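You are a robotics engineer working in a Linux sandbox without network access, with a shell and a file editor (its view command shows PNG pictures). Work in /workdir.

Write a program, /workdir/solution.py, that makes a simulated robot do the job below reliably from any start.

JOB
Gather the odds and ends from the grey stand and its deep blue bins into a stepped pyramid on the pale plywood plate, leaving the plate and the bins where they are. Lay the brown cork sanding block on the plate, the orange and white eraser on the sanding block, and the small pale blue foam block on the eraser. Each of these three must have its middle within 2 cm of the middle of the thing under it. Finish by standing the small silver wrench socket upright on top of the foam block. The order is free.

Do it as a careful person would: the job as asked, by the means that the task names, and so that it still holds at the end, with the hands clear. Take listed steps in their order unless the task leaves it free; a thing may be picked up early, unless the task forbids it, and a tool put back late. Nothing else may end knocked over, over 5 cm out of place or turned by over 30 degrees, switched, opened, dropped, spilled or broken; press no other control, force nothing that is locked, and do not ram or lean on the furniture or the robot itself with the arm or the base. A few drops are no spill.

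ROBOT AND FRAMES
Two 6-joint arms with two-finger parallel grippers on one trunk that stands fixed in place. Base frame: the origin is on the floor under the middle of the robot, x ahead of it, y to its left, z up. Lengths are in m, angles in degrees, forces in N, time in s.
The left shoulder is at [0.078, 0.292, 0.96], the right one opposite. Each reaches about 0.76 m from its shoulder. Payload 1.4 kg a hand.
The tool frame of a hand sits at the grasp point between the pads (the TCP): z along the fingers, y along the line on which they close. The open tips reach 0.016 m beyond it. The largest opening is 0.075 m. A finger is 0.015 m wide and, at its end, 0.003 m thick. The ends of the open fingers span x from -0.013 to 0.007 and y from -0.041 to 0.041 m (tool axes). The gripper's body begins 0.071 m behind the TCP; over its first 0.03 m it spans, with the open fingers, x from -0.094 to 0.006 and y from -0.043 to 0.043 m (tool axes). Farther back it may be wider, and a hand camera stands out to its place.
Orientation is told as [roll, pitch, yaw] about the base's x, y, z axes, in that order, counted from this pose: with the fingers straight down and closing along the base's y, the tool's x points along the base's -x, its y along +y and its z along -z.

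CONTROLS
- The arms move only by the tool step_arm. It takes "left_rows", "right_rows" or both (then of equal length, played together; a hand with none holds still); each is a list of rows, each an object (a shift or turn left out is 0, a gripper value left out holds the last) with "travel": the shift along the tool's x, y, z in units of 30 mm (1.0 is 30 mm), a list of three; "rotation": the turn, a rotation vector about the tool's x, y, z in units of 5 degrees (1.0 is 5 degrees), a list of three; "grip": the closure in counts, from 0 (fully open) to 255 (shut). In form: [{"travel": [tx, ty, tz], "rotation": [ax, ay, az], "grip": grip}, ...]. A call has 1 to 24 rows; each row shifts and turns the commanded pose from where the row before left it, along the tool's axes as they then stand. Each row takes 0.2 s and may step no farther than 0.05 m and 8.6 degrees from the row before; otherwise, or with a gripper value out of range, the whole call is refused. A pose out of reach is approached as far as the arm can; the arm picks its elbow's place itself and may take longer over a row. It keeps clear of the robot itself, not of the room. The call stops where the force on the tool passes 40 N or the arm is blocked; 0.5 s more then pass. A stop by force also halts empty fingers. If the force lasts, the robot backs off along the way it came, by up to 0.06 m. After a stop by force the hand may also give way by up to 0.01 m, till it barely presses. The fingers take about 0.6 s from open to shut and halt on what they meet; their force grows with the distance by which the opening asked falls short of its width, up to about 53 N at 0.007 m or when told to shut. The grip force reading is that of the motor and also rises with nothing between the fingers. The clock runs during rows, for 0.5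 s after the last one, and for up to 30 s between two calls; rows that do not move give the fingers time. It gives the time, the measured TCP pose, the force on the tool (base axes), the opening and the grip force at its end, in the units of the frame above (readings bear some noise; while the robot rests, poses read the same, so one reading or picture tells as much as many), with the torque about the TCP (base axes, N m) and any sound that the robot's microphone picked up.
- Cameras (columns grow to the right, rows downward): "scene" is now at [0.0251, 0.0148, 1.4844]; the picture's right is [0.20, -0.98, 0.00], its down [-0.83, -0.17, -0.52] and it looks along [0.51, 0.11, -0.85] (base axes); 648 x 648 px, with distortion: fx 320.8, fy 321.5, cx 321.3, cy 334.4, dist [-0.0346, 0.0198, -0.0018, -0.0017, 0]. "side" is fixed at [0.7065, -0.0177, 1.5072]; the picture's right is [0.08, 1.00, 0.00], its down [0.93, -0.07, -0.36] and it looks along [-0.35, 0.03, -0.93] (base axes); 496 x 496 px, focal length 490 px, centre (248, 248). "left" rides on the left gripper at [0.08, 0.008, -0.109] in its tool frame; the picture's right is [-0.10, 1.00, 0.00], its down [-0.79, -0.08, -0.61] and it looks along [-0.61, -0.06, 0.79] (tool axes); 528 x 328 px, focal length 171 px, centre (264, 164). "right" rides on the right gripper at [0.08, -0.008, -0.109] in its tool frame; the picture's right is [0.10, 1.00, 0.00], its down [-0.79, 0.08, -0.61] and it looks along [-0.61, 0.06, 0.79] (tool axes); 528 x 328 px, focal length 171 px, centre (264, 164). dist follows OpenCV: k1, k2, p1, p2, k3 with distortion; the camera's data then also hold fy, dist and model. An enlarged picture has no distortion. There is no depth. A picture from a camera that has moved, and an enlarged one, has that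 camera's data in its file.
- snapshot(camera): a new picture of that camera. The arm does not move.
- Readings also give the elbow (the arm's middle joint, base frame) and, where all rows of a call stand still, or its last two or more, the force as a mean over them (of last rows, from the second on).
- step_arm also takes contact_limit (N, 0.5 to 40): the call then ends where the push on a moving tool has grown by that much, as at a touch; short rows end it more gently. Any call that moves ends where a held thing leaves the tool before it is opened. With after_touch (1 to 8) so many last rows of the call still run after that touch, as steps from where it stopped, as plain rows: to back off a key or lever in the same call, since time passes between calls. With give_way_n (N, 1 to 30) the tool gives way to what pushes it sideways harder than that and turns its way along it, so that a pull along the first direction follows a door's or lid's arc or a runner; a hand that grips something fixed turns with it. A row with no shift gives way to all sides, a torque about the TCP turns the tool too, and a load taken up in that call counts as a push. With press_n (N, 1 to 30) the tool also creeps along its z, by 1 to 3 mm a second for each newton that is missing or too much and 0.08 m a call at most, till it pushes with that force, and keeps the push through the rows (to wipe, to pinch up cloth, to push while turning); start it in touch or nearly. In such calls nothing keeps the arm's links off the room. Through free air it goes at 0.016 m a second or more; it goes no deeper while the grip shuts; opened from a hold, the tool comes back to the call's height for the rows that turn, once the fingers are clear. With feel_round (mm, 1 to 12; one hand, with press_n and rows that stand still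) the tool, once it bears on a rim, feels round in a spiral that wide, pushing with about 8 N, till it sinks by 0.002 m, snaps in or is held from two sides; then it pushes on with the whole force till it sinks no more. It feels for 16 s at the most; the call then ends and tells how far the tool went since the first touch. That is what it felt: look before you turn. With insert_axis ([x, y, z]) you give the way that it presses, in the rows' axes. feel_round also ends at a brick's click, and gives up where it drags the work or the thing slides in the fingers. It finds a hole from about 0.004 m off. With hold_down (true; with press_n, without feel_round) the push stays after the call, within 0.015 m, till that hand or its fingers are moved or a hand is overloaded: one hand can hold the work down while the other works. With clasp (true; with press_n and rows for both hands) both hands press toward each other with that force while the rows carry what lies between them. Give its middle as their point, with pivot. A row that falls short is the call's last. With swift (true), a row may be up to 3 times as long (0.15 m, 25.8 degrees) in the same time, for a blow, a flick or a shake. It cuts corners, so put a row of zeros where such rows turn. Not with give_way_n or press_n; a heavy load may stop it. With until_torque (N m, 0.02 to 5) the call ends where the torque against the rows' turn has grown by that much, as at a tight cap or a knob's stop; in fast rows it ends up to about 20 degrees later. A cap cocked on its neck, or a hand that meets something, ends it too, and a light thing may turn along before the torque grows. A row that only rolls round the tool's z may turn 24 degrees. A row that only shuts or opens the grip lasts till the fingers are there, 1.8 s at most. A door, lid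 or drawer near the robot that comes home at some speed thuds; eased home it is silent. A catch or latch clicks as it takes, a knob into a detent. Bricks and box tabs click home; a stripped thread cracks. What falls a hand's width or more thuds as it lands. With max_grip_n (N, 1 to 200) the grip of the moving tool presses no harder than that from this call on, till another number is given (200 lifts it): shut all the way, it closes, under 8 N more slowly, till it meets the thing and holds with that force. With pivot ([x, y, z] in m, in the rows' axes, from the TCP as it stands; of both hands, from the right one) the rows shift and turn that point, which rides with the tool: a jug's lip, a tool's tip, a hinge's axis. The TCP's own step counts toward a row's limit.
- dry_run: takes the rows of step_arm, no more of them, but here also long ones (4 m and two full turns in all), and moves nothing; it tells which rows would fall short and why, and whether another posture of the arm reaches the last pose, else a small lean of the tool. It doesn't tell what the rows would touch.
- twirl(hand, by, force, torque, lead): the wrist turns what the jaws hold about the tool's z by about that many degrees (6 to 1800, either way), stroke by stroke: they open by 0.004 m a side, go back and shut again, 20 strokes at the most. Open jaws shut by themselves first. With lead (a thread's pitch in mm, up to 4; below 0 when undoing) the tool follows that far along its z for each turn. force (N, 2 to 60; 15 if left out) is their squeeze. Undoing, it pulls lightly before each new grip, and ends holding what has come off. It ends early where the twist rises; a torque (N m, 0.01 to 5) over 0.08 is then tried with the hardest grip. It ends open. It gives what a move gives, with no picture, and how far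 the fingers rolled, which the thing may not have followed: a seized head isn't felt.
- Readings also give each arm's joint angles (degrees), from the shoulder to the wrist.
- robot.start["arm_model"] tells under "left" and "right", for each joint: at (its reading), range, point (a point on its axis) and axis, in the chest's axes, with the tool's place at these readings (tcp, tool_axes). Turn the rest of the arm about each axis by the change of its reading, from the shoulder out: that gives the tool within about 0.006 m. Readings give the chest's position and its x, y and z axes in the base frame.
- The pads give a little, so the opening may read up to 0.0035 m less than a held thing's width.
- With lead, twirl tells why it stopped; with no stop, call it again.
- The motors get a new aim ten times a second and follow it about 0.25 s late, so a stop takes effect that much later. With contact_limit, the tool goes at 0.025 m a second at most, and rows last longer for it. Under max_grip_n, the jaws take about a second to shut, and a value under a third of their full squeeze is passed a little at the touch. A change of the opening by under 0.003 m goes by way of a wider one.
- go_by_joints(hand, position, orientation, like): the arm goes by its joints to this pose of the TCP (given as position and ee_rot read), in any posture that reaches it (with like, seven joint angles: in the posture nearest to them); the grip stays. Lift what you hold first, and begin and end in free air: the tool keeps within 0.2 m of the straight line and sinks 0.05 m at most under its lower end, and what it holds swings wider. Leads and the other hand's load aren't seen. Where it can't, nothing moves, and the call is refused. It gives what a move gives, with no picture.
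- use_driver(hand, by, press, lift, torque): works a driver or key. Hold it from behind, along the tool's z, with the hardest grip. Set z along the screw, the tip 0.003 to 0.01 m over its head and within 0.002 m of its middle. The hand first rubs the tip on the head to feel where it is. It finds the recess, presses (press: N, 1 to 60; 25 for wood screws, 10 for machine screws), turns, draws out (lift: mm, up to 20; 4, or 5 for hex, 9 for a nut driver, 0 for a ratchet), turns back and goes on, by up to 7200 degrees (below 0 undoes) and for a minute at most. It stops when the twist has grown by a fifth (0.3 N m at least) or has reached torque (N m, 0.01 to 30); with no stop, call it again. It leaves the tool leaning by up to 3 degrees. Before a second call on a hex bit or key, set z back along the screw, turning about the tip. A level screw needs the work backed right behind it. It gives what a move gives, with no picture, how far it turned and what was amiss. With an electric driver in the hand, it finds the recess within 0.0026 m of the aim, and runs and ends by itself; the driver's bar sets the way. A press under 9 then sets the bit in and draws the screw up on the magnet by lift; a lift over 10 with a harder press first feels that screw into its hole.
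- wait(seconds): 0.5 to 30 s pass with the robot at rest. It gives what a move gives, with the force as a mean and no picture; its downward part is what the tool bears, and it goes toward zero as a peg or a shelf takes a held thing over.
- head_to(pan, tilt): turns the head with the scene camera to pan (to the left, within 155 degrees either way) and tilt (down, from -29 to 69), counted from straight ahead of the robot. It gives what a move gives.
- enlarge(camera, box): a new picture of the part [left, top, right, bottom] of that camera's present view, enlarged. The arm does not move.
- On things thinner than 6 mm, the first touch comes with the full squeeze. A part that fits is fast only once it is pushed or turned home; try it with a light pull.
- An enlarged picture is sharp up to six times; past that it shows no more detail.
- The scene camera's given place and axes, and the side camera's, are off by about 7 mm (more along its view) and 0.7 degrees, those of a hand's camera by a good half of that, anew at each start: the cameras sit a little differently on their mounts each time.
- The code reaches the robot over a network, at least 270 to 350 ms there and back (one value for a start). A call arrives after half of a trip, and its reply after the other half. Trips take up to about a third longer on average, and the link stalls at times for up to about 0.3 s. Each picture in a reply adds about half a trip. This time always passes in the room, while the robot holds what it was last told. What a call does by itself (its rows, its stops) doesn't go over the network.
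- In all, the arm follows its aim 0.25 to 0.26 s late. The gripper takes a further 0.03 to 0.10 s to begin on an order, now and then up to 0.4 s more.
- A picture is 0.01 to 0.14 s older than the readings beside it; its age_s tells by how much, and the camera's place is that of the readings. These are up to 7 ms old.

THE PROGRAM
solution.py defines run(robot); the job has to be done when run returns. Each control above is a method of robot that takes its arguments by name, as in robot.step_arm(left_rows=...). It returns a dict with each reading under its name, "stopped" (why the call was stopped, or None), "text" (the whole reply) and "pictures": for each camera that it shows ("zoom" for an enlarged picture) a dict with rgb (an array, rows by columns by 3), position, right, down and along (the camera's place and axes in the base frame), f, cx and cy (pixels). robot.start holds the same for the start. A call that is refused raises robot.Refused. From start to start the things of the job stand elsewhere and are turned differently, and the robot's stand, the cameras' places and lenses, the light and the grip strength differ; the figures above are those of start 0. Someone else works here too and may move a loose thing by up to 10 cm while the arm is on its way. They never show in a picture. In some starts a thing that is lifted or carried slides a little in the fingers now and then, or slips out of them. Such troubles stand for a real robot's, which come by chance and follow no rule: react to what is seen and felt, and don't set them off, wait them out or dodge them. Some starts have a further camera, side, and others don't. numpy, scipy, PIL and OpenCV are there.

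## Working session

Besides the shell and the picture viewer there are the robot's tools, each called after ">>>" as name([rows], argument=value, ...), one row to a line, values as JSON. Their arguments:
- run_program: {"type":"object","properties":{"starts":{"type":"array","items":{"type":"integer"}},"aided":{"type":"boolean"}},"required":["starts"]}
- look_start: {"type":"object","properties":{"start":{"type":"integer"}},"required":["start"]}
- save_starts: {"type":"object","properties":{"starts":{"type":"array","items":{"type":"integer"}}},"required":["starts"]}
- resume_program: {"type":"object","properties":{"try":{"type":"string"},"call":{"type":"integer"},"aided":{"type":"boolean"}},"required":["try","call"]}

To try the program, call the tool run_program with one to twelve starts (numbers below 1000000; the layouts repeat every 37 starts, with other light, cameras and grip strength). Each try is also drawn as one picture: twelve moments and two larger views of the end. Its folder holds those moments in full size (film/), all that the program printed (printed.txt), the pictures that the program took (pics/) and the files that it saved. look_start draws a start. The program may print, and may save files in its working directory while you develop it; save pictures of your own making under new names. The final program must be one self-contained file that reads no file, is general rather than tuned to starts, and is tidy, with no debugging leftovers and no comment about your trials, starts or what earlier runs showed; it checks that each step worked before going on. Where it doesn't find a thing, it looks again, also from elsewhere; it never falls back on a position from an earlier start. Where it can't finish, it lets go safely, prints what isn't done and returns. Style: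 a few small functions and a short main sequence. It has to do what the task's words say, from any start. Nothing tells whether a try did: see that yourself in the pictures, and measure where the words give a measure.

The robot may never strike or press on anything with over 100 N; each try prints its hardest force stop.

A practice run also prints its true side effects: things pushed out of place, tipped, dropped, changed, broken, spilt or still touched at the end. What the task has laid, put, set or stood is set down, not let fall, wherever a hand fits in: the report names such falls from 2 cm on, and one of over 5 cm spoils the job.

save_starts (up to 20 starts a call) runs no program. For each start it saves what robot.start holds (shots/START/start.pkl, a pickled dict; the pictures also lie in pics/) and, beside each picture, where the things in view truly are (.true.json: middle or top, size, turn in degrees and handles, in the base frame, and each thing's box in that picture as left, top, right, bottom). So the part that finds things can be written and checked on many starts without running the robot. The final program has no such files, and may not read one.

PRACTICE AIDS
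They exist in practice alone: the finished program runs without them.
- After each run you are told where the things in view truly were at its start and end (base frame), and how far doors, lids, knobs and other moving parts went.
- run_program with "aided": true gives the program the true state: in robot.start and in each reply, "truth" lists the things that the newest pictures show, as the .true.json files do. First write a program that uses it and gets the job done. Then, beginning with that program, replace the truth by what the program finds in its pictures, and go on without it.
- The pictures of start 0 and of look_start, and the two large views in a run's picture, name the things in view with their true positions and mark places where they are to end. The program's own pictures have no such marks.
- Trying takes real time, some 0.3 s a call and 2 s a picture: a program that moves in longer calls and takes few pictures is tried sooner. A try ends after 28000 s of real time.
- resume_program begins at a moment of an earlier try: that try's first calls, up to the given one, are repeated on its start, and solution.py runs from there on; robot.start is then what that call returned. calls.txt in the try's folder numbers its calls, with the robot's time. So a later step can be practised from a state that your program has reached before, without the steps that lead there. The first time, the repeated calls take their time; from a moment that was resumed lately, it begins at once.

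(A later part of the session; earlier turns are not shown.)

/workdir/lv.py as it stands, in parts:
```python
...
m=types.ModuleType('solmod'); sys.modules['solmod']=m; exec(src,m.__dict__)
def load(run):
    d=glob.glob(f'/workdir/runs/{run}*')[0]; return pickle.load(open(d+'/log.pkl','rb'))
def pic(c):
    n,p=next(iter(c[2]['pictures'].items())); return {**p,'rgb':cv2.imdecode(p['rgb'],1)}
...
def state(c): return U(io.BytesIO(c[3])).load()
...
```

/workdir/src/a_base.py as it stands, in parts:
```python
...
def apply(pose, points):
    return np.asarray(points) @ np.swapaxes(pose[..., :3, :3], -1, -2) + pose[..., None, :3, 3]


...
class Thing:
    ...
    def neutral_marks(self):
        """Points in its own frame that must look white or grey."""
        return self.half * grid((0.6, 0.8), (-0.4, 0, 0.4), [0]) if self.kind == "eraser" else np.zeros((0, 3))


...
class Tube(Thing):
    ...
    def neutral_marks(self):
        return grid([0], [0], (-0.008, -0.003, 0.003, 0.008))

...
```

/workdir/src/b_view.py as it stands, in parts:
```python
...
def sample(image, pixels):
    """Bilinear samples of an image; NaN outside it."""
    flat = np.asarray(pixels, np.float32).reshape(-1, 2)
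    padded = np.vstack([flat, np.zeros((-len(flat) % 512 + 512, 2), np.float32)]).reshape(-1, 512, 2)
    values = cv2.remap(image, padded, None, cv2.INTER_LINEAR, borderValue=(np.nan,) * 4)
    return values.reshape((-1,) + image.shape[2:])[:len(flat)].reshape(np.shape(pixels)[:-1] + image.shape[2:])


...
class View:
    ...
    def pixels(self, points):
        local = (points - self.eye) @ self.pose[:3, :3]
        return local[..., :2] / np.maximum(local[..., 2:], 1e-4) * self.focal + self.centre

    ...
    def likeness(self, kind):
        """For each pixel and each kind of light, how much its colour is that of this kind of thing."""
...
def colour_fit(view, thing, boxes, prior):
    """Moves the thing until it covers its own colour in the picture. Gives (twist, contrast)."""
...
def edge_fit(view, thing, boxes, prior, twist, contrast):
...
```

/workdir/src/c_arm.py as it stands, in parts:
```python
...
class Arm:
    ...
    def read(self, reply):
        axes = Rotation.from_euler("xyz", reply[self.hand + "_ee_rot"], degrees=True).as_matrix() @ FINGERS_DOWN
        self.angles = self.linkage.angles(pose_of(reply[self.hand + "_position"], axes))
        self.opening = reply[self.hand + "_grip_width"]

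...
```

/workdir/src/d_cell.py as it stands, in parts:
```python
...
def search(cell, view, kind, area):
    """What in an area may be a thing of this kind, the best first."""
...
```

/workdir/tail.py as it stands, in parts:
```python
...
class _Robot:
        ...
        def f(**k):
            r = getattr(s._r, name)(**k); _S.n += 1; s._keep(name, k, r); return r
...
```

View /tmp/lv.png

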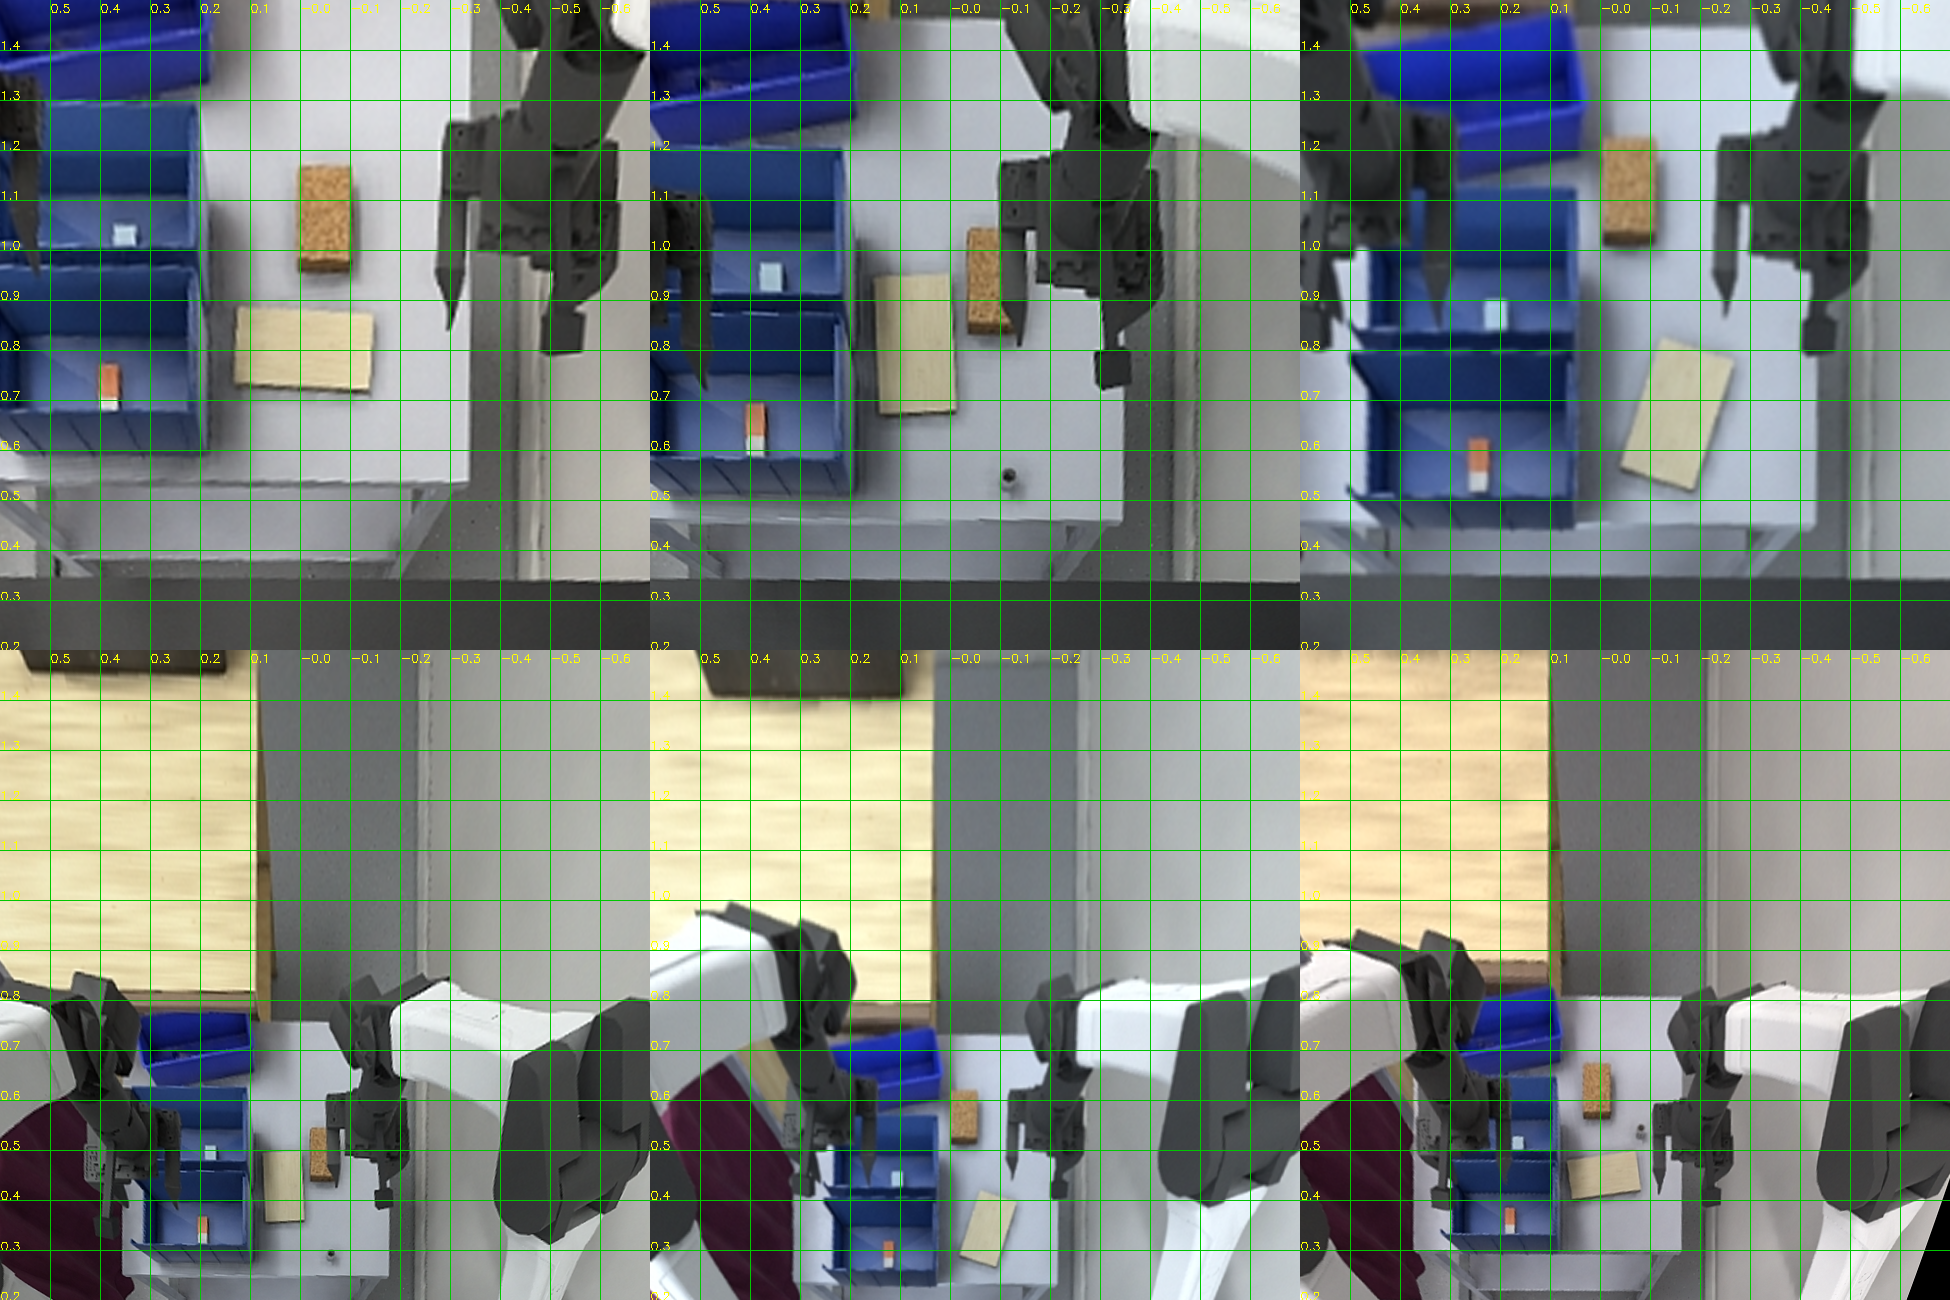

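```bash
cd /workdir; python - <<'E'
import glob,re,numpy as np
from lv import *
np.set_printoptions(precision=1,suppress=True,linewidth=200)
M=[];F=[]
for d in sorted(glob.glob('runs/01[2-4]*')):
    calls,_=pickle.load(open(d+'/log.pkl','rb'))
    o=[n for n,c in enumerate(calls) if 'out of reach' in c[2].get('text','')]
    if o: print(d,'out of reach',o[:8],[re.search(r'\(row.*?\)',calls[n][2]['text'])[0] for n in o[:2]])
    if d[-2:] in('18','25','20'): continue
    L=open(d+'/trace.txt').read().split('\n')
    for i,l in enumerate(L):
        g=re.search(r'move (\w) (\d+) miss \[(.*)\]',l)
        if g:
            v=np.array(g[3].split(),float); M.append((int(g[2]),np.linalg.norm(v)))
            if np.linalg.norm(v)>9: print(d[5:],l)
            if i+2<len(L) and 'look' in L[i+1] and float(re.search(r'z([\d.]+)',L[i+1])[1])<0.635: F.append(v)
M=np.array(M);F=np.array(F)
print(len(M),np.percentile(M[:,1],[50,90,99]));print(len(F),np.percentile(np.abs(F),[50,90,100],axis=0))
E
```

```text
012_start11 [ 11  23.9]     move r 11 miss [ -5.4  -3.1 -11.5]
012_start11 [ 16  32.5]     move r 68 miss [ 5.   4.  13.1]
012_start11 [ 18  36.8]     move r 43 miss [ -6.1  -3.9 -11. ]
012_start12 [ 16  28.2]     move l 30 miss [-6.1  3.5 -8.1]
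012_start12 [ 27  46.9]     move l 85 miss [ 5.3 -2.4  7.1]
012_start12 [ 83 143.3]     move l 536 miss [-0.1 -1.3 11.2]
013_start14 [ 44  71.4]     move r 5 miss [4.9 1.9 8.1]
013_start8 [ 43  82.0]     move r 30 miss [-3.5 -2.9 -8.6]
013_start8 [201 438.0]     move r 195 miss [ 0.8  6.6 -6.2]
013_start8 [337 734.2]     move r 196 miss [-0.3  7.8 -6.5]
013_start8 [373 820.5]     move r 191 miss [ -2.3   8.8 -10.4]
013_start8 [402 882.4]     move r 188 miss [-1.6  8.7 -8.2]
013_start8 [431 944.7]     move r 187 miss [-1.2  8.  -7.6]
014_start17 [ 13  29.2]     move r 2 miss [-4.9 -2.  -8. ]
014_start17 [ 52 100.1]     move l 50 miss [ -4.7   3.7 -10.8]
014_start17 [ 86 165.4]     move r 3 miss [-5.  -4.  -7.7]
runs/014_start18 out of reach [22, 24, 38, 45] ["(row 16: the arm would meet the robot's body; short by 0.011 m and 1.0 degrees)", "(row 6: the arm would meet the robot's body; short by 0.018 m and 1.0 degrees)"]
014_start19 [ 20  46.0]     move r 13 miss [-3.8 -1.5 -8.7]
runs/014_start20 out of reach [116, 149, 155, 165, 167, 172, 177, 180] ["(row 5: the arm would meet the robot's body; short by 0.013 m and 0.0 degrees)", "(row 1: the arm would meet the robot's body; short by 0.011 m and 3.0 degrees)"]
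014_start22 [ 23  48.0]     move r 24 miss [ -4.3  -1.7 -10.4]
014_start22 [149 264.9]     move r 207 miss [2.9 5.1 9.3]
014_start22 [151 267.0]     move r 8 miss [ -5.2  -4.1 -11.7]
014_start23 [ 17  31.8]     move r 30 miss [-6.5 -3.8 -9.9]
014_start24 [ 16  39.2]     move l 380 miss [-4.7  3.7 -7. ]
014_start24 [138 282.6]     move r 14 miss [-6.3 -3.3 -8.1]
014_start24 [157 308.6]     move r 34 miss [-4.8 -4.4 -7.2]
1333 [ 2.4  5.4 10.5]
82 [[0.7 0.3 0.6]
 [2.  1.2 2.4]
 [4.2 3.2 4. ]]
```

```bash
cd /workdir; python - <<'E'
import glob,re
from lv import *
np.set_printoptions(precision=2,suppress=True,linewidth=200)
for d in sorted(glob.glob('runs/01[2-4]*')):
    calls=None
    for l in open(d+'/trace.txt'):
        g=re.search(r'held \[.*?\] \S+ (\w+):0.00/0.00',l)
        if g and d[-2:] not in ('18',):
            calls=calls or pickle.load(open(d+'/log.pkl','rb'))[0]; n=int(l[1:4]); cell=state(calls[n]); arm=cell.arms['look r' in l]
            view=arm.view(pic(calls[n]),cell.things['plate'].middle); th=arm.held
            prior=np.diag(np.array([.0015,.0005,.0015,.015,.0375,.015])**2)
            tw,c=m.colour_fit(view,th,[],prior); f=m.edge_fit(view,th,[],prior,tw,c)
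            N=view.pixels(m.apply(th.pose,th.neutral_marks())) if len(th.neutral_marks()) else None
            print(d[5:],n,g[1],'contrast %.2f strength %.2f'%(c,f.strength), m.sample(view.likeness('white'),N).mean(0) if N is not None else '', l[l.find('held'):][:75].strip())
E
```

```text
012_start11 55 era contrast 0.98 strength 0.00 [1.   0.07] held [-6.2 -0.4] 9.2 era:0.00/0.00/0 era:1.00/0.58/2 blo:1.00/0.58/1 soc:0.
012_start14 48 era contrast 0.98 strength 0.00 [1.  0.2] held [0. 0.] 0.0 era:0.00/0.00/0 era:0.00/0.00/0 era:0.00/0.00/0 blo:1.00/0
012_start14 52 era contrast 0.95 strength 0.00 [1.   0.11] held [0. 0.] 0.0 era:0.00/0.00/0 era:0.00/0.00/0 era:0.00/0.00/0 blo:1.00/0
012_start15 43 era contrast 0.98 strength 0.00 [1.   0.09] held [0. 0.] 0.0 era:0.00/0.00/0 era:0.00/0.00/0 era:0.00/0.00/0 blo:1.00/0
012_start15 46 era contrast 0.95 strength 0.00 [1.   0.24] held [0. 0.] 0.0 era:0.00/0.00/0 era:0.00/0.00/0 era:0.00/0.00/0 blo:1.00/0
012_start6 42 era contrast 0.97 strength 0.00 [1.   0.18] held [0. 0.] 0.0 era:0.00/0.00/0 era:0.00/0.00/0 era:0.00/0.00/0 blo:0.99/0
012_start6 45 era contrast 0.96 strength 0.00 [1.   0.19] held [0. 0.] 0.0 era:0.00/0.00/0 era:0.00/0.00/0 era:0.00/0.00/0 blo:0.99/0
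012_start6 163 foa contrast 1.00 strength 0.00  held [0. 0.] 0.0 foa:0.00/0.00/0 foa:0.00/0.00/0 foa:0.00/0.00/0 era:0.64/0
012_start6 165 foa contrast 0.87 strength 0.00  held [0. 0.] 0.0 foa:0.00/0.00/0 foa:0.00/0.00/0 foa:0.00/0.00/0 era:0.66/0
012_start8 42 era contrast 1.00 strength 0.00 [1.   0.19] held [0. 0.] 0.0 era:0.00/0.00/0 era:0.00/0.00/0 era:0.00/0.00/0 blo:1.00/0
012_start8 44 era contrast 0.96 strength 0.00 [1.   0.24] held [0. 0.] 0.0 era:0.00/0.00/0 era:0.00/0.00/0 era:0.00/0.00/0 blo:1.00/0
013_start14 77 era contrast 0.00 strength 0.00 [nan nan] held [0. 0.] 0.0 era:0.00/0.00/0 era:0.00/0.00/0 era:0.00/0.00/0 blo:0.97/0
013_start14 121 foa contrast 0.00 strength 0.07  held [0. 0.] 0.0 foa:0.00/0.00/0 foa:0.00/0.00/0 foa:0.00/0.00/0 era:0.88/0
013_start14 162 soc contrast 0.00 strength 0.00 [nan nan] held [0. 0.] 0.0 soc:0.00/0.00/0 soc:0.00/0.00/0 soc:0.00/0.00/0 foa:0.97/0
013_start8 77 era contrast 0.00 strength 0.00 [nan nan] held [0. 0.] 0.0 era:0.00/0.00/0 era:0.00/0.00/0 era:0.00/0.00/0 blo:0.98/0
013_start8 126 foa contrast 0.00 strength 0.12  held [0. 0.] 0.0 foa:0.00/0.00/0 foa:0.00/0.00/0 foa:0.00/0.00/0 era:0.97/0
013_start8 169 soc contrast 0.00 strength 0.06 [nan nan] held [0. 0.] 0.0 soc:0.00/0.00/0 soc:0.00/0.00/0 soc:0.00/0.00/0 foa:0.98/0
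014_start16 50 era contrast 0.99 strength 0.00 [1.   0.03] held [0. 0.] 0.0 era:0.00/0.00/0 era:0.00/0.00/0 era:0.00/0.00/0 blo:1.00/0
014_start16 54 era contrast 0.97 strength 0.00 [1.   0.04] held [0. 0.] 0.0 era:0.00/0.00/0 era:0.00/0.00/0 era:0.00/0.00/0 blo:0.99/0
014_start17 42 era contrast 0.97 strength 0.00 [1.   0.25] held [0. 0.] 0.0 era:0.00/0.00/0 era:0.00/0.00/0 era:0.00/0.00/0 blo:1.00/0
014_start17 45 era contrast 0.92 strength 0.00 [1.  0.3] held [0. 0.] 0.0 era:0.00/0.00/0 era:0.00/0.00/0 era:0.00/0.00/0 blo:0.99/0
014_start19 89 era contrast 0.99 strength 0.00 [1.   0.02] held [0. 0.] 0.0 era:0.00/0.00/0 era:0.00/0.00/0 era:0.00/0.00/0 blo:1.00/0
014_start19 92 era contrast 0.96 strength 0.00 [1. 0.] held [0. 0.] 0.0 era:0.00/0.00/0 era:0.00/0.00/0 era:0.00/0.00/0 soc:0.87/0
014_start22 79 era contrast 0.98 strength 0.00 [1.   0.23] held [0. 0.] 0.0 era:0.00/0.00/0 era:0.00/0.00/0 era:0.00/0.00/0 blo:1.00/0
014_start22 85 era contrast 0.94 strength 0.00 [1.   0.23] held [0. 0.] 0.0 era:0.00/0.00/0 era:0.00/0.00/0 era:1.00/0.26/1 blo:1.00/0
014_start23 42 era contrast 0.99 strength 0.00 [1.   0.19] held [0. 0.] 0.0 era:0.00/0.00/0 era:0.00/0.00/0 era:0.00/0.00/0 blo:1.00/0
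014_start23 46 era contrast 0.97 strength 0.00 [1.   0.15] held [0. 0.] 0.0 era:0.00/0.00/0 era:0.00/0.00/0 era:0.00/0.00/0 blo:1.00/0
014_start24 51 era contrast 0.99 strength 0.00 [1.   0.27] held [0. 0.] 0.0 era:0.00/0.00/0 era:0.00/0.00/0 era:0.00/0.00/0 blo:1.00/0
014_start24 57 era contrast 0.95 strength 0.00 [1.   0.28] held [0. 0.] 0.0 era:0.00/0.00/0 era:0.00/0.00/0 era:0.00/0.00/0 blo:1.00/0
```

```bash
cd /workdir; wc -l src/*.py; cat src/a_base.py
```

```text
  296 src/a_base.py
  216 src/b_view.py
  272 src/c_arm.py
  221 src/d_cell.py
  297 src/e_plan.py
  348 src/f_work.py
 1650 total
"""Stack cork block, eraser, foam block and wrench socket on the plywood plate.

The head camera surveys the stand. The hand cameras then guide every grip and every
set-down, and the same pictures calibrate the arms, whose readings are off by degrees.
"""
import contextlib
import functools
import itertools
from collections import namedtuple

import cv2
import numpy as np
from scipy.spatial.transform import Rotation

UP = np.array([0.0, 0.0, 1.0])
STAND_TOP = 0.600
WORK_AREA = np.array([(0.20, -0.58), (0.82, 0.48)])
STACK = ["plate", "block", "eraser", "foam", "socket"]
SIZES = {"plate": (0.160, 0.090, 0.012), "block": (0.110, 0.062, 0.030),
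         "eraser": (0.062, 0.022, 0.012), "foam": (0.035, 0.025, 0.022),
         "socket": (0.0185, 0.0185, 0.028), "bin": (0.235, 0.150, 0.125)}
ROUNDING = {"plate": 0.0, "block": 0.003, "eraser": 0.001, "foam": 0.0005, "bin": 0.002}
BIN_FLOOR = 0.004
# A bin's walls as (low corner, high corner); the low front wall is at +x.
BIN_WALLS = [((-0.1175, -0.075, -0.0625), (0.1175, -0.072, 0.0625)),
             ((-0.1175, 0.072, -0.0625), (0.1175, 0.075, 0.0625)),
             ((-0.1175, -0.075, -0.0625), (-0.1090, 0.075, 0.0625)),
             ((0.1135, -0.075, -0.0625), (0.1175, 0.075, 0.0))]

WIDEST = 0.075
FINGERS_DOWN = np.diag([-1.0, 1.0, -1.0])
# Sections of a finger in the tool frame: z, least x, greatest x, thickness.
FINGER = np.array([(0.016, -0.010, 0.005, 0.0043), (-0.008, -0.028, 0.005, 0.0081),
                   (-0.02, -0.037, 0.005, 0.0123), (-0.04, -0.058, 0.006, 0.0197),
                   (-0.06, -0.094, 0.007, 0.026), (-0.075, -0.094, 0.007, 0.026)])


class Trouble(Exception):
    """A step did not work out."""


# ---------------------------------------------------------------- geometry

def turn(vector):
    return Rotation.from_rotvec(vector).as_matrix()


def turn_vector(matrix):
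    return Rotation.from_matrix(matrix).as_rotvec()


def about(axis, degrees):
    """Rotation, or rotations, about the x (0), y (1) or z (2) axis."""
    angle, i, j = np.radians(degrees), (axis + 1) % 3, (axis + 2) % 3
    matrix = np.zeros(np.shape(angle) + (3, 3))
    matrix[..., axis, axis] = 1.0
    matrix[..., i, i] = matrix[..., j, j] = np.cos(angle)
    matrix[..., j, i], matrix[..., i, j] = np.sin(angle), -np.sin(angle)
    return matrix


def length(v):
    return np.linalg.norm(v, axis=-1)


def unit(v):
    return v / np.maximum(length(v), 1e-12)[..., None]


def ramp(value, zero, one):
    return np.clip((value - zero) / (one - zero), 0.0, 1.0)


def grid(*axes):
    return np.stack(np.meshgrid(*axes, indexing="ij"), -1).reshape(-1, len(axes)).astype(float)


def pose_of(position=(0, 0, 0), axes=np.eye(3)):
    """The 4 x 4 matrix, or matrices, of a pose."""
    position, axes = np.asarray(position, float), np.asarray(axes, float)
    pose = np.zeros(np.broadcast_shapes(position.shape[:-1], axes.shape[:-2]) + (4, 4))
    pose[..., :3, :3], pose[..., :3, 3], pose[..., 3, 3] = axes, position, 1.0
    return pose


def apply(pose, points):
    return np.asarray(points) @ np.swapaxes(pose[..., :3, :3], -1, -2) + pose[..., None, :3, 3]


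def nudged(pose, twist):
    """The pose shifted by twist[:3] and turned about its own origin by twist[3:]."""
    return pose_of(pose[..., :3, 3] + twist[..., :3], turn(twist[..., 3:]) @ pose[..., :3, :3])


def raised(pose, height, slant=0.0):
    """The pose lifted; past the first 25 mm it also drifts sideways by `slant` times the height."""
    return pose_of(pose[..., :3, 3] + height * UP + np.maximum(height - 0.025, 0) * slant, pose[..., :3, :3])


def twist_between(a, b):
    rotation = b[..., :3, :3] @ np.swapaxes(a[..., :3, :3], -1, -2)
    return np.concatenate([b[..., :3, 3] - a[..., :3, 3], turn_vector(rotation)], -1)


def straight(a, b, count=20):
    return nudged(a, np.linspace(0, 1, count)[:, None] * twist_between(a, b))


def lever(arm):
    """Turns a twist about one point into the same motion told about a point `arm` away."""
    matrix = np.eye(6)
    matrix[:3, 3:] = np.cross(np.eye(3), arm).T
    return matrix


def spread(shift, height, tilt, yaw):
    """Covariance of a twist from standard deviations in metres and degrees."""
    return np.diag(np.r_[shift, shift, height, np.radians([tilt, tilt, yaw])] ** 2)


def hidden_by(boxes, eye, points):
    """Which points lie behind or inside one of the boxes, each (pose, half size)."""
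    hidden = np.zeros(len(points), bool)
    for pose, half in boxes:
        start = (eye - pose[:3, 3]) @ pose[:3, :3]
        way = (points - eye) @ pose[:3, :3] + 1e-12
        a, b = (-half - start) / way, (half - start) / way
        enter, leave = np.minimum(a, b).max(1), np.maximum(a, b).min(1)
        hidden |= (enter < leave) & (enter < 1) & (leave > 0)
    return hidden


def distance_to(boxes, points):
    """Distance of each point from the nearest box; negative inside."""
    least = np.ones(points.shape[:-1], np.float32)
    low, high = points.reshape(-1, 3).min(0), points.reshape(-1, 3).max(0)
    for pose, half in boxes:
        reach = np.abs(pose[:3, :3]) @ half + 0.04
        if np.all(pose[:3, 3] + reach > low) and np.all(pose[:3, 3] - reach < high):
            x, y, z = (np.abs(points @ np.float32(axis) - float(pose[:3, 3] @ axis)) - float(size)
                       for axis, size in zip(pose[:3, :3].T, half))
            outside = np.sqrt(np.maximum(x, 0) ** 2 + np.maximum(y, 0) ** 2 + np.maximum(z, 0) ** 2)
            least = np.minimum(least, outside + np.minimum(np.maximum(np.maximum(x, y), z), 0))
    return least


# ---------------------------------------------------------------- shapes

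class Thing:
    """A box of known size. The pose is that of its middle."""

    def __init__(self, kind, pose):
        self.kind, self.pose = kind, pose
        self.half = np.array(SIZES[kind]) / 2

    def correct(self, twist):
        self.pose = nudged(self.pose, twist)

    @property
    def colour(self):
        return self.kind

    @property
    def middle(self):
        return self.pose[:3, 3]

    @property
    def top(self):
        return self.middle[2] + self.extent(UP)

    @property
    def foot(self):
        return self.middle[2] - self.extent(UP)

    def extent(self, way):
        """How far it reaches from its middle in a direction."""
        return np.abs(way @ self.pose[:3, :3]) @ self.half

    def covers(self, points, margin=0.0):
        """Whether it is over or under the points."""
        offset = (points - self.middle) * (1, 1, 0)
        return np.all(np.abs(offset @ self.pose[:3, :3]) < self.half + margin, -1)

    def boxes(self, grow=0.0):
        return [(self.pose, self.half + grow)]

    def outline(self, eye, pose):
        """Short pieces (n x 2 x 3) of the edges seen from eye and, on the silhouette, the way out."""
        pieces, outward = [], []
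        for a, b, out in self.edges((eye - pose[:3, 3]) @ pose[:3, :3]):
            cuts = np.linspace(a, b, int(np.clip(length(b - a) / 0.012, 1, 6)) + 1)
            pieces += list(zip(cuts, cuts[1:]))
            outward += [out] * (len(cuts) - 1)
        return apply(pose, np.array(pieces)), np.array(outward) @ pose[:3, :3].T

    def edges(self, eye):
        radius = ROUNDING[self.kind]
        for along, signs in itertools.product(range(3), grid((-1, 1), (-1, 1))):
            normals = np.eye(3)[[(along + 1) % 3, (along + 2) % 3]] * signs[:, None]
            corner, way = normals.sum(0), np.eye(3)[along]
            middle = corner * (self.half - radius)
            facing = normals @ (eye - middle) > 0
            if facing.any() and not (facing.all() and self.kind == "block"):
                out = corner if facing.all() else np.cross(way, eye - middle)
                middle = middle + radius * unit(out) * np.sign(out @ corner)
                reach = way * (self.half - radius - 0.001)
                yield middle - reach, middle + reach, corner * (not facing.all())

    def marks(self, eye, pose, gap):
        """Points that should show its own colour from eye, and points that should not."""
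        pieces, outward = self.outline(eye, pose)
        outer = outward.any(1)
        a, b = pieces[outer, 0], pieces[outer, 1]
        out = unit(np.cross(b - a, eye - a))
        out *= np.sign((outward[outer] * out).sum(1, keepdims=True))
        depth = min(0.012, 0.7 * np.median(self.half))
        inside, outside = (np.vstack([a + part * (b - a) + side * (gap + away * depth) * out
                                      for part, away in ((0.2, 0.0), (0.8, 0.35), (0.5, 1.0))]) for side in (-1, 1))
        if self.kind == "eraser":
            along = (inside - pose[:3, 3]) @ pose[:3, 0] / self.half[0]
            inside, outside = inside[along < 0.2], np.vstack([outside, inside[along > 0.5]])
        return inside, outside

    def neutral_marks(self):
        """Points in its own frame that must look white or grey."""
        return self.half * grid((0.6, 0.8), (-0.4, 0, 0.4), [0]) if self.kind == "eraser" else np.zeros((0, 3))


class Bin(Thing):
    """An open box with a low front wall."""

    def boxes(self, grow=0.0):
        return [(self.pose @ pose_of(np.add(low, high) / 2), np.subtract(high, low) / 2 + grow)
                for low, high in BIN_WALLS]

    def edges(self, eye):
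        for a, b, out in super().edges(np.r_[eye[:2], max(eye[2], self.half[2] + 0.001)]):
            low_rim = min(a[2], b[2]) > 0 and min(a[0], b[0]) > 0
            yield (a * (1, 1, 0), b * (1, 1, 0), out) if low_rim else (a, b, out)


class Tube(Thing):
    """The socket: a cylinder along z. Upright it shows a dark hole, on its side only glints."""

    @property
    def colour(self):
        return "hole" if abs(self.pose[2, 2]) > 0.6 else "glint"

    def extent(self, way):
        local = np.abs(way @ self.pose[:3, :3])
        return self.half[0] * np.hypot(local[0], local[1]) + self.half[2] * local[2]

    def edges(self, eye):
        radius, end = self.half[0], UP * self.half[2] * np.sign(eye[2])
        ring = about(2, np.degrees(np.arctan2(eye[1], eye[0])) + np.arange(-90, 271, 30))[:, :, 0]
        end_in_view = abs(eye[2]) - self.half[2] > 0.2 * length(eye)
        for k, (a, b) in enumerate(zip(1.02 * radius * ring, 1.02 * radius * ring[1:])):
            if k < 6:
                yield a - end, b - end, a - end
            if k < 6 or end_in_view:
                yield a + end, b + end, (a + end) * (k >= 6 or not end_in_view)
            if end_in_view:
                yield 0.76 * a + end, 0.76 * b + end, 0 * a
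        for side in ring[[0, 6]] * radius:
            yield side - 0.9 * end, side + 0.9 * end, side

    def neutral_marks(self):
        return grid([0], [0], (-0.008, -0.003, 0.003, 0.008))

    def marks(self, eye, pose, gap):
        if self.colour == "glint":
            return super().marks(eye, pose, 0.003)[0], super().marks(eye, pose, 0.012)[1]
        end = UP * self.half[2] * np.sign((eye - pose[:3, 3]) @ pose[:3, 2])
        ring = about(2, np.arange(0, 360, 20))[:, :, 0]
        return [apply(pose, np.vstack([radius * ring for radius in radii]) + end)
                for radii in ((0.002, 0.005), (0.0085, 0.012))]


class Fingers(Thing):
    """Both fingers as the hand's own camera sees them."""

    def __init__(self, opening, pose):
        self.kind, self.pose, self.half = "fingers", pose, np.full(3, 0.004)
        z, back, front, thickness = FINGER.T
        sections = [np.c_[x, opening / 2 + y, z] for x in (back, front) for y in (0 * z + 0.001, thickness)]
        self.corners = np.array([np.multiply(sections, (1, side, 1)) for side in (1, -1)])

    def edges(self, eye):
        for (inner, _, tip, outer), out in zip(self.corners, np.array([(0, 1, 0), (0, -1, 0)])):
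            yield tip[0] - 0.001 * out, outer[0] - 0.001 * out, UP
            yield from ((a, b, -out) for a, b in zip(inner, inner[1:3]))
            yield from ((a, b, out) for a, b in zip(outer, outer[1:4]))


def make_thing(kind, pose):
    return {"bin": Bin, "socket": Tube}.get(kind, Thing)(kind, pose)
```

```bash
cd /workdir; cat src/b_view.py
```

```text
# ---------------------------------------------------------------- pictures

Fit = namedtuple("Fit", "twist information contrast strength")
NO_FIT = Fit(np.zeros(6), np.zeros((6, 6)), 0.0, 0.0)
BIN_SHADE = np.float32([(0.0, 0.0), (-0.06, 0.17)])  # shift of red and blue in plain light and deep in a bin


def sample(image, pixels):
    """Bilinear samples of an image; NaN outside it."""
    flat = np.asarray(pixels, np.float32).reshape(-1, 2)
    padded = np.vstack([flat, np.zeros((-len(flat) % 512 + 512, 2), np.float32)]).reshape(-1, 512, 2)
    values = cv2.remap(image, padded, None, cv2.INTER_LINEAR, borderValue=(np.nan,) * 4)
    return values.reshape((-1,) + image.shape[2:])[:len(flat)].reshape(np.shape(pixels)[:-1] + image.shape[2:])


def mean_of_known(values, axis, least):
    """Mean that skips NaN; NaN itself where fewer than `least` values are known."""
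    known = np.isfinite(values).sum(axis)
    return np.where(known >= least, np.nansum(values, axis) / np.maximum(known, 1), np.nan)


def busyness(image, scale):
    """0 where the image is smooth or has straight edges only, about 1 where edges run all ways."""
    slopes = np.array(np.gradient(image[..., 0]))
    down, right = slopes / (np.hypot(*slopes) + 0.04)
    a, b, c = (cv2.GaussianBlur(part, (0, 0), 0.004 * scale) for part in (down ** 2, down * right, right ** 2))
    return 3 * np.sqrt(np.maximum((a + c) / 2 - np.hypot((a - c) / 2, b), 0))[..., None]


def camera_pose(picture):
    left, _, right = np.linalg.svd(np.array([picture["right"], picture["down"], picture["along"]]).T)
    return pose_of(picture["position"], left @ right)


class View:
    """One picture with the best known pose of its camera (x right, y down, z ahead)."""

    def __init__(self, picture, pose):
        self.pose, self.focal = pose, picture["f"]
        self.centre = np.array([picture["cx"], picture["cy"]]) - 0.5
        self.rgb = np.array(picture["rgb"], np.float32)
        self.masked = np.zeros(self.rgb.shape[:2], np.uint8)
        self.shades, self.logs, self.maps = None, None, {}
        self.usual_scale = 0.9 * self.focal / max(self.eye[2] - STAND_TOP, 0.1)

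    @property
    def eye(self):
        return self.pose[:3, 3]

    def pixels(self, points):
        local = (points - self.eye) @ self.pose[:3, :3]
        return local[..., :2] / np.maximum(local[..., 2:], 1e-4) * self.focal + self.centre

    def scale(self, point):
        """Pixels per metre at a point."""
        return self.focal / max((point - self.eye) @ self.pose[:3, 2], 0.02)

    def mask(self, points):
        """Ignore the part of the picture that these points enclose."""
        hull = cv2.convexHull(np.int32(np.clip(self.pixels(points), -4000, 4000).round()))
        cv2.fillConvexPoly(self.masked, hull, 1)
        cv2.polylines(self.masked, [hull], True, 1, 5)
        for image in (self.shades, self.logs):
            image[self.masked > 0] = np.nan
        self.maps = {}

    def balance(self, spot, white):
        """Takes out the colour cast, judged by the grey stand near a spot. Gives that cast."""
        near = np.linspace(-0.16, 0.16, 40)
        colours = sample(cv2.blur(self.rgb, (3, 3)), self.pixels(grid(spot[0] + near, spot[1] + near, [STAND_TOP])))
        colours = colours[np.nan_to_num(colours[:, 1]) > 90]
        tints = colours / colours[:, 1:2]
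        for window in (0.14, 0.08, 0.05):
            alike = tints[np.abs(tints / (np.ones(3) if white is None else white) - 1).max(1) < window]
            if len(alike) > 150:
                white = np.median(alike, 0)
        rgb = self.rgb / np.float32(1.0 if white is None else white)
        grey = rgb.mean(2, keepdims=True)
        self.shades = cv2.GaussianBlur(np.dstack([grey, 2 * (rgb - grey)]), (0, 0), 0.6)
        self.logs = np.log(cv2.GaussianBlur(rgb, (0, 0), 1.0) + 1)
        return white

    def likeness(self, kind):
        """For each pixel and each kind of light, how much its colour is that of this kind of thing."""
        if kind not in self.maps:
            light, shades = self.logs[..., 1:2], BIN_SHADE[:2 if kind in ("block", "foam", "white") else 1]
            red, blue = self.logs[..., :1] - light - shades[:, 0], self.logs[..., 2:] - light - shades[:, 1]
            self.maps[kind] = np.float32({
                "plate": lambda: ramp(blue, -0.08, -0.16) * ramp(red, 0.21, 0.15),
                "block": lambda: ramp(blue, -0.18, -0.3) * ramp(red, 0.13, 0.2),
                "eraser": lambda: ramp(red, 0.26, 0.38) * ramp(blue, 0.15, -0.05),
                "foam": lambda: ramp(red, -0.03, -0.07) * ramp(blue, 0.26, 0.14) * ramp(blue, -0.12, -0.04),
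                "bin": lambda: ramp(blue - red, 0.08, 0.2) * ramp(blue + 2 * red, 0.5, 0.3),
                "fingers": lambda: -light - 2 * np.hypot(red, blue),
                "white": lambda: ramp(np.hypot(red, blue), 0.3, 0.18),
                "hole": lambda: -light - 2 * np.maximum(blue - red, 0) + (light - 5) * ramp(red - blue, 0.3, 0.5),
                "glint": lambda: busyness(light, self.usual_scale),
            }[kind]())
        return self.maps[kind]

    def contrast(self, kind, inside, outside):
        """How much more the inside pixels look like this kind than the outside ones, row by row."""
        a, b = (mean_of_known(sample(self.likeness(kind), pixels), -2, max(6, 0.25 * pixels.shape[-2]))
                for pixels in (inside, outside))
        return np.nan_to_num(a - b).max(-1)


def best_twist(score, start, doubt, prior, weight, count):
    """Random search round `start` for the twist with the best score that the prior allows."""
    chance, shape, inverse = np.random.default_rng(0), np.linalg.cholesky(doubt).T, np.linalg.inv(prior)
    for size in (1.0, 0.6, 0.35, 0.2):
        tries = start + size * np.vstack([np.zeros(6), chance.normal(size=(count, 6)) @ shape])
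        scores = score(tries)
        index = np.argmax(scores - weight * ((tries @ inverse) * tries).sum(1))
        start = tries[index]
    return start, scores[index]


def in_view(view, points, boxes):
    return np.isfinite(sample(view.shades, view.pixels(points))[:, 0]) & ~hidden_by(boxes, view.eye, points)


def colour_fit(view, thing, boxes, prior):
    """Moves the thing until it covers its own colour in the picture. Gives (twist, contrast)."""
    scale = view.scale(thing.middle)
    marks = [points[in_view(view, points, boxes)] for points in thing.marks(view.eye, thing.pose, 1.5 / scale)]
    if min(map(len, marks)) < 8:
        return np.zeros(6), 0.0
    across = np.hstack([view.pose[:3, :2].T, np.zeros((2, 3))])
    reach = 3 * np.sqrt(np.linalg.eigvalsh(across @ prior @ across.T).max()) + 0.002
    shifts = grid(*[np.linspace(-reach, reach, 2 * int(np.clip(reach / 0.002, 2, 22)) + 1)] * 2)
    contrast = view.contrast(thing.colour, *(view.pixels(points) + scale * shifts[:, None] for points in marks))
    shift = shifts[np.argmax(contrast - 0.08 * (length(shifts) / reach) ** 2)]
    start = prior @ across.T @ np.linalg.solve(across @ prior @ across.T + 1e-7 * np.eye(2), shift)
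    doubt = np.linalg.inv(np.linalg.inv(prior) + across.T @ across / min(0.006, 0.3 * np.median(thing.half)) ** 2)

    def score(twists):
        moves = nudged(pose_of(thing.middle), twists)
        return view.contrast(thing.colour, *(view.pixels(apply(moves, points - thing.middle)) for points in marks))

    return best_twist(score, start, doubt, prior, 0.004, 200)


def edge_profiles(view, thing, pose, boxes, offsets):
    """Edge strength across each visible piece of the outline, and how a twist moves each piece."""
    pieces, _ = thing.outline(view.eye, pose)
    middles, ends = pieces.mean(1), view.pixels(pieces)
    way = ends[:, 1] - ends[:, 0]
    across = unit(way)[:, ::-1] * (1, -1)
    marks = ends[:, None, 0] + np.linspace(0.08, 0.92, 7)[:, None] * way[:, None]
    steps = np.r_[offsets[0] - np.array([1.0, 0.5]), offsets, offsets[-1] + np.array([0.5, 1.0])]
    shades = mean_of_known(sample(view.shades, marks[:, None] + steps[:, None, None] * across[:, None, None]), 2, 4)
    step = length(shades[:, 4:] - shades[:, :-4]) / (np.nan_to_num(shades[..., 0]).max(1)[:, None] + 25)
    seen = np.isfinite(step[:, np.abs(offsets) <= 1]).all(1) & (length(way) > 1.5)
    seen &= ((middles - view.eye) @ view.pose[:3, 2] > 0.02) & ~hidden_by(boxes, view.eye, middles)
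    shift = np.stack([((view.pixels(middles + 1e-5 * e) - view.pixels(middles)) * across).sum(1) * 1e5
                      for e in np.eye(3)], 1)
    step = np.nan_to_num(step[seen])
    return step / (step + 0.15), np.hstack([shift, np.cross(middles - pose[:3, 3], shift)])[seen]


def nearest_peaks(profiles, offsets, expected):
    """Place and height of the strongest peak of each profile near where it is expected."""
    before, here, after = profiles[:, :-2], profiles[:, 1:-1], profiles[:, 2:]
    is_peak = (here >= before) & (here > after) & (before > 0) & (after > 0)
    nearness = np.exp(-0.5 * ((offsets[1:-1] - expected[:, None]) / 1.5) ** 2)
    at = np.arange(len(profiles)), np.argmax(here * is_peak * nearness, 1)
    part = 0.5 * (after[at] - before[at]) / np.maximum(2 * here[at] - before[at] - after[at], 1e-6)
    return offsets[1:-1][at[1]] + 0.5 * np.clip(part, -0.5, 0.5), here[at] * is_peak[at]


def edge_step(profiles, motion, offsets, twist, prior, blur):
    """One round of laying the outline on the edges. Gives (twist, information, edge strength)."""
    inverse, rows = np.linalg.inv(prior), np.arange(len(profiles))

    def score(twists):
        cells = np.round(2 * ((twists - twist) @ motion.T - offsets[0])).astype(int)
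        return np.pad(profiles, ((0, 0), (1, 1)))[rows, np.clip(cells + 1, 0, len(offsets) + 1)].sum(1)

    doubt = np.linalg.inv(inverse + 4 * motion.T @ motion / (len(motion) * offsets[-1] ** 2))
    change = best_twist(score, twist, doubt, prior, 0.12, 400)[0] - twist
    peaks, heights = nearest_peaks(profiles, offsets, motion @ change)
    for _ in range(4):
        weights = ramp(heights, 0.15, 0.5) / blur ** 2 / (1 + ((peaks - motion @ change) / (1.5 * blur)) ** 2)
        information = motion.T @ (motion * weights[:, None])
        change = np.linalg.solve(inverse + information, motion.T @ (weights * peaks) - inverse @ twist)
    return twist + change, information / 2, np.mean(heights * (np.abs(peaks - motion @ change) < 2 * blur))


def edge_fit(view, thing, boxes, prior, twist, contrast):
    scale = view.scale(thing.middle)
    blur = np.hypot(0.45, scale * (0.002 if thing.kind == "bin" else 0.0006))
    for width in (2.0 + 0.002 * scale, 1.5 + 0.0007 * scale):
        offsets = np.arange(-np.ceil(2 * width), np.ceil(2 * width) + 1) / 2
        profiles, motion = edge_profiles(view, thing, nudged(thing.pose, twist), boxes, offsets)
        if len(profiles) < 4:
            return NO_FIT
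        twist, information, strength = edge_step(profiles, motion, offsets, twist, prior, blur)
    return Fit(twist, information, contrast, strength)


def fit(view, thing, boxes, prior):
    """Finds the twist, of covariance `prior`, that lays the thing on its image; boxes may hide it."""
    twist, contrast = colour_fit(view, thing, boxes, prior)
    found = edge_fit(view, thing, boxes, prior, twist, contrast) if contrast > 0.2 else NO_FIT
    if thing.colour == "hole" and contrast < 0.5:
        # Close under the hand the rim mirrors the dark fingers, and only sharp edges tell.
        by_edges = edge_fit(view, thing, boxes, prior, np.zeros(6), 0.5)
        found = by_edges if by_edges.strength > max(0.48, found.strength - 0.05) else found
    neutral = apply(nudged(thing.pose, found.twist), thing.neutral_marks())
    neutral = view.pixels(neutral[in_view(view, neutral, boxes)])
    if len(neutral) > 2 and np.nan_to_num(sample(view.likeness("white"), neutral)).mean(0).max() < 0.3:
        return NO_FIT
    return found
```

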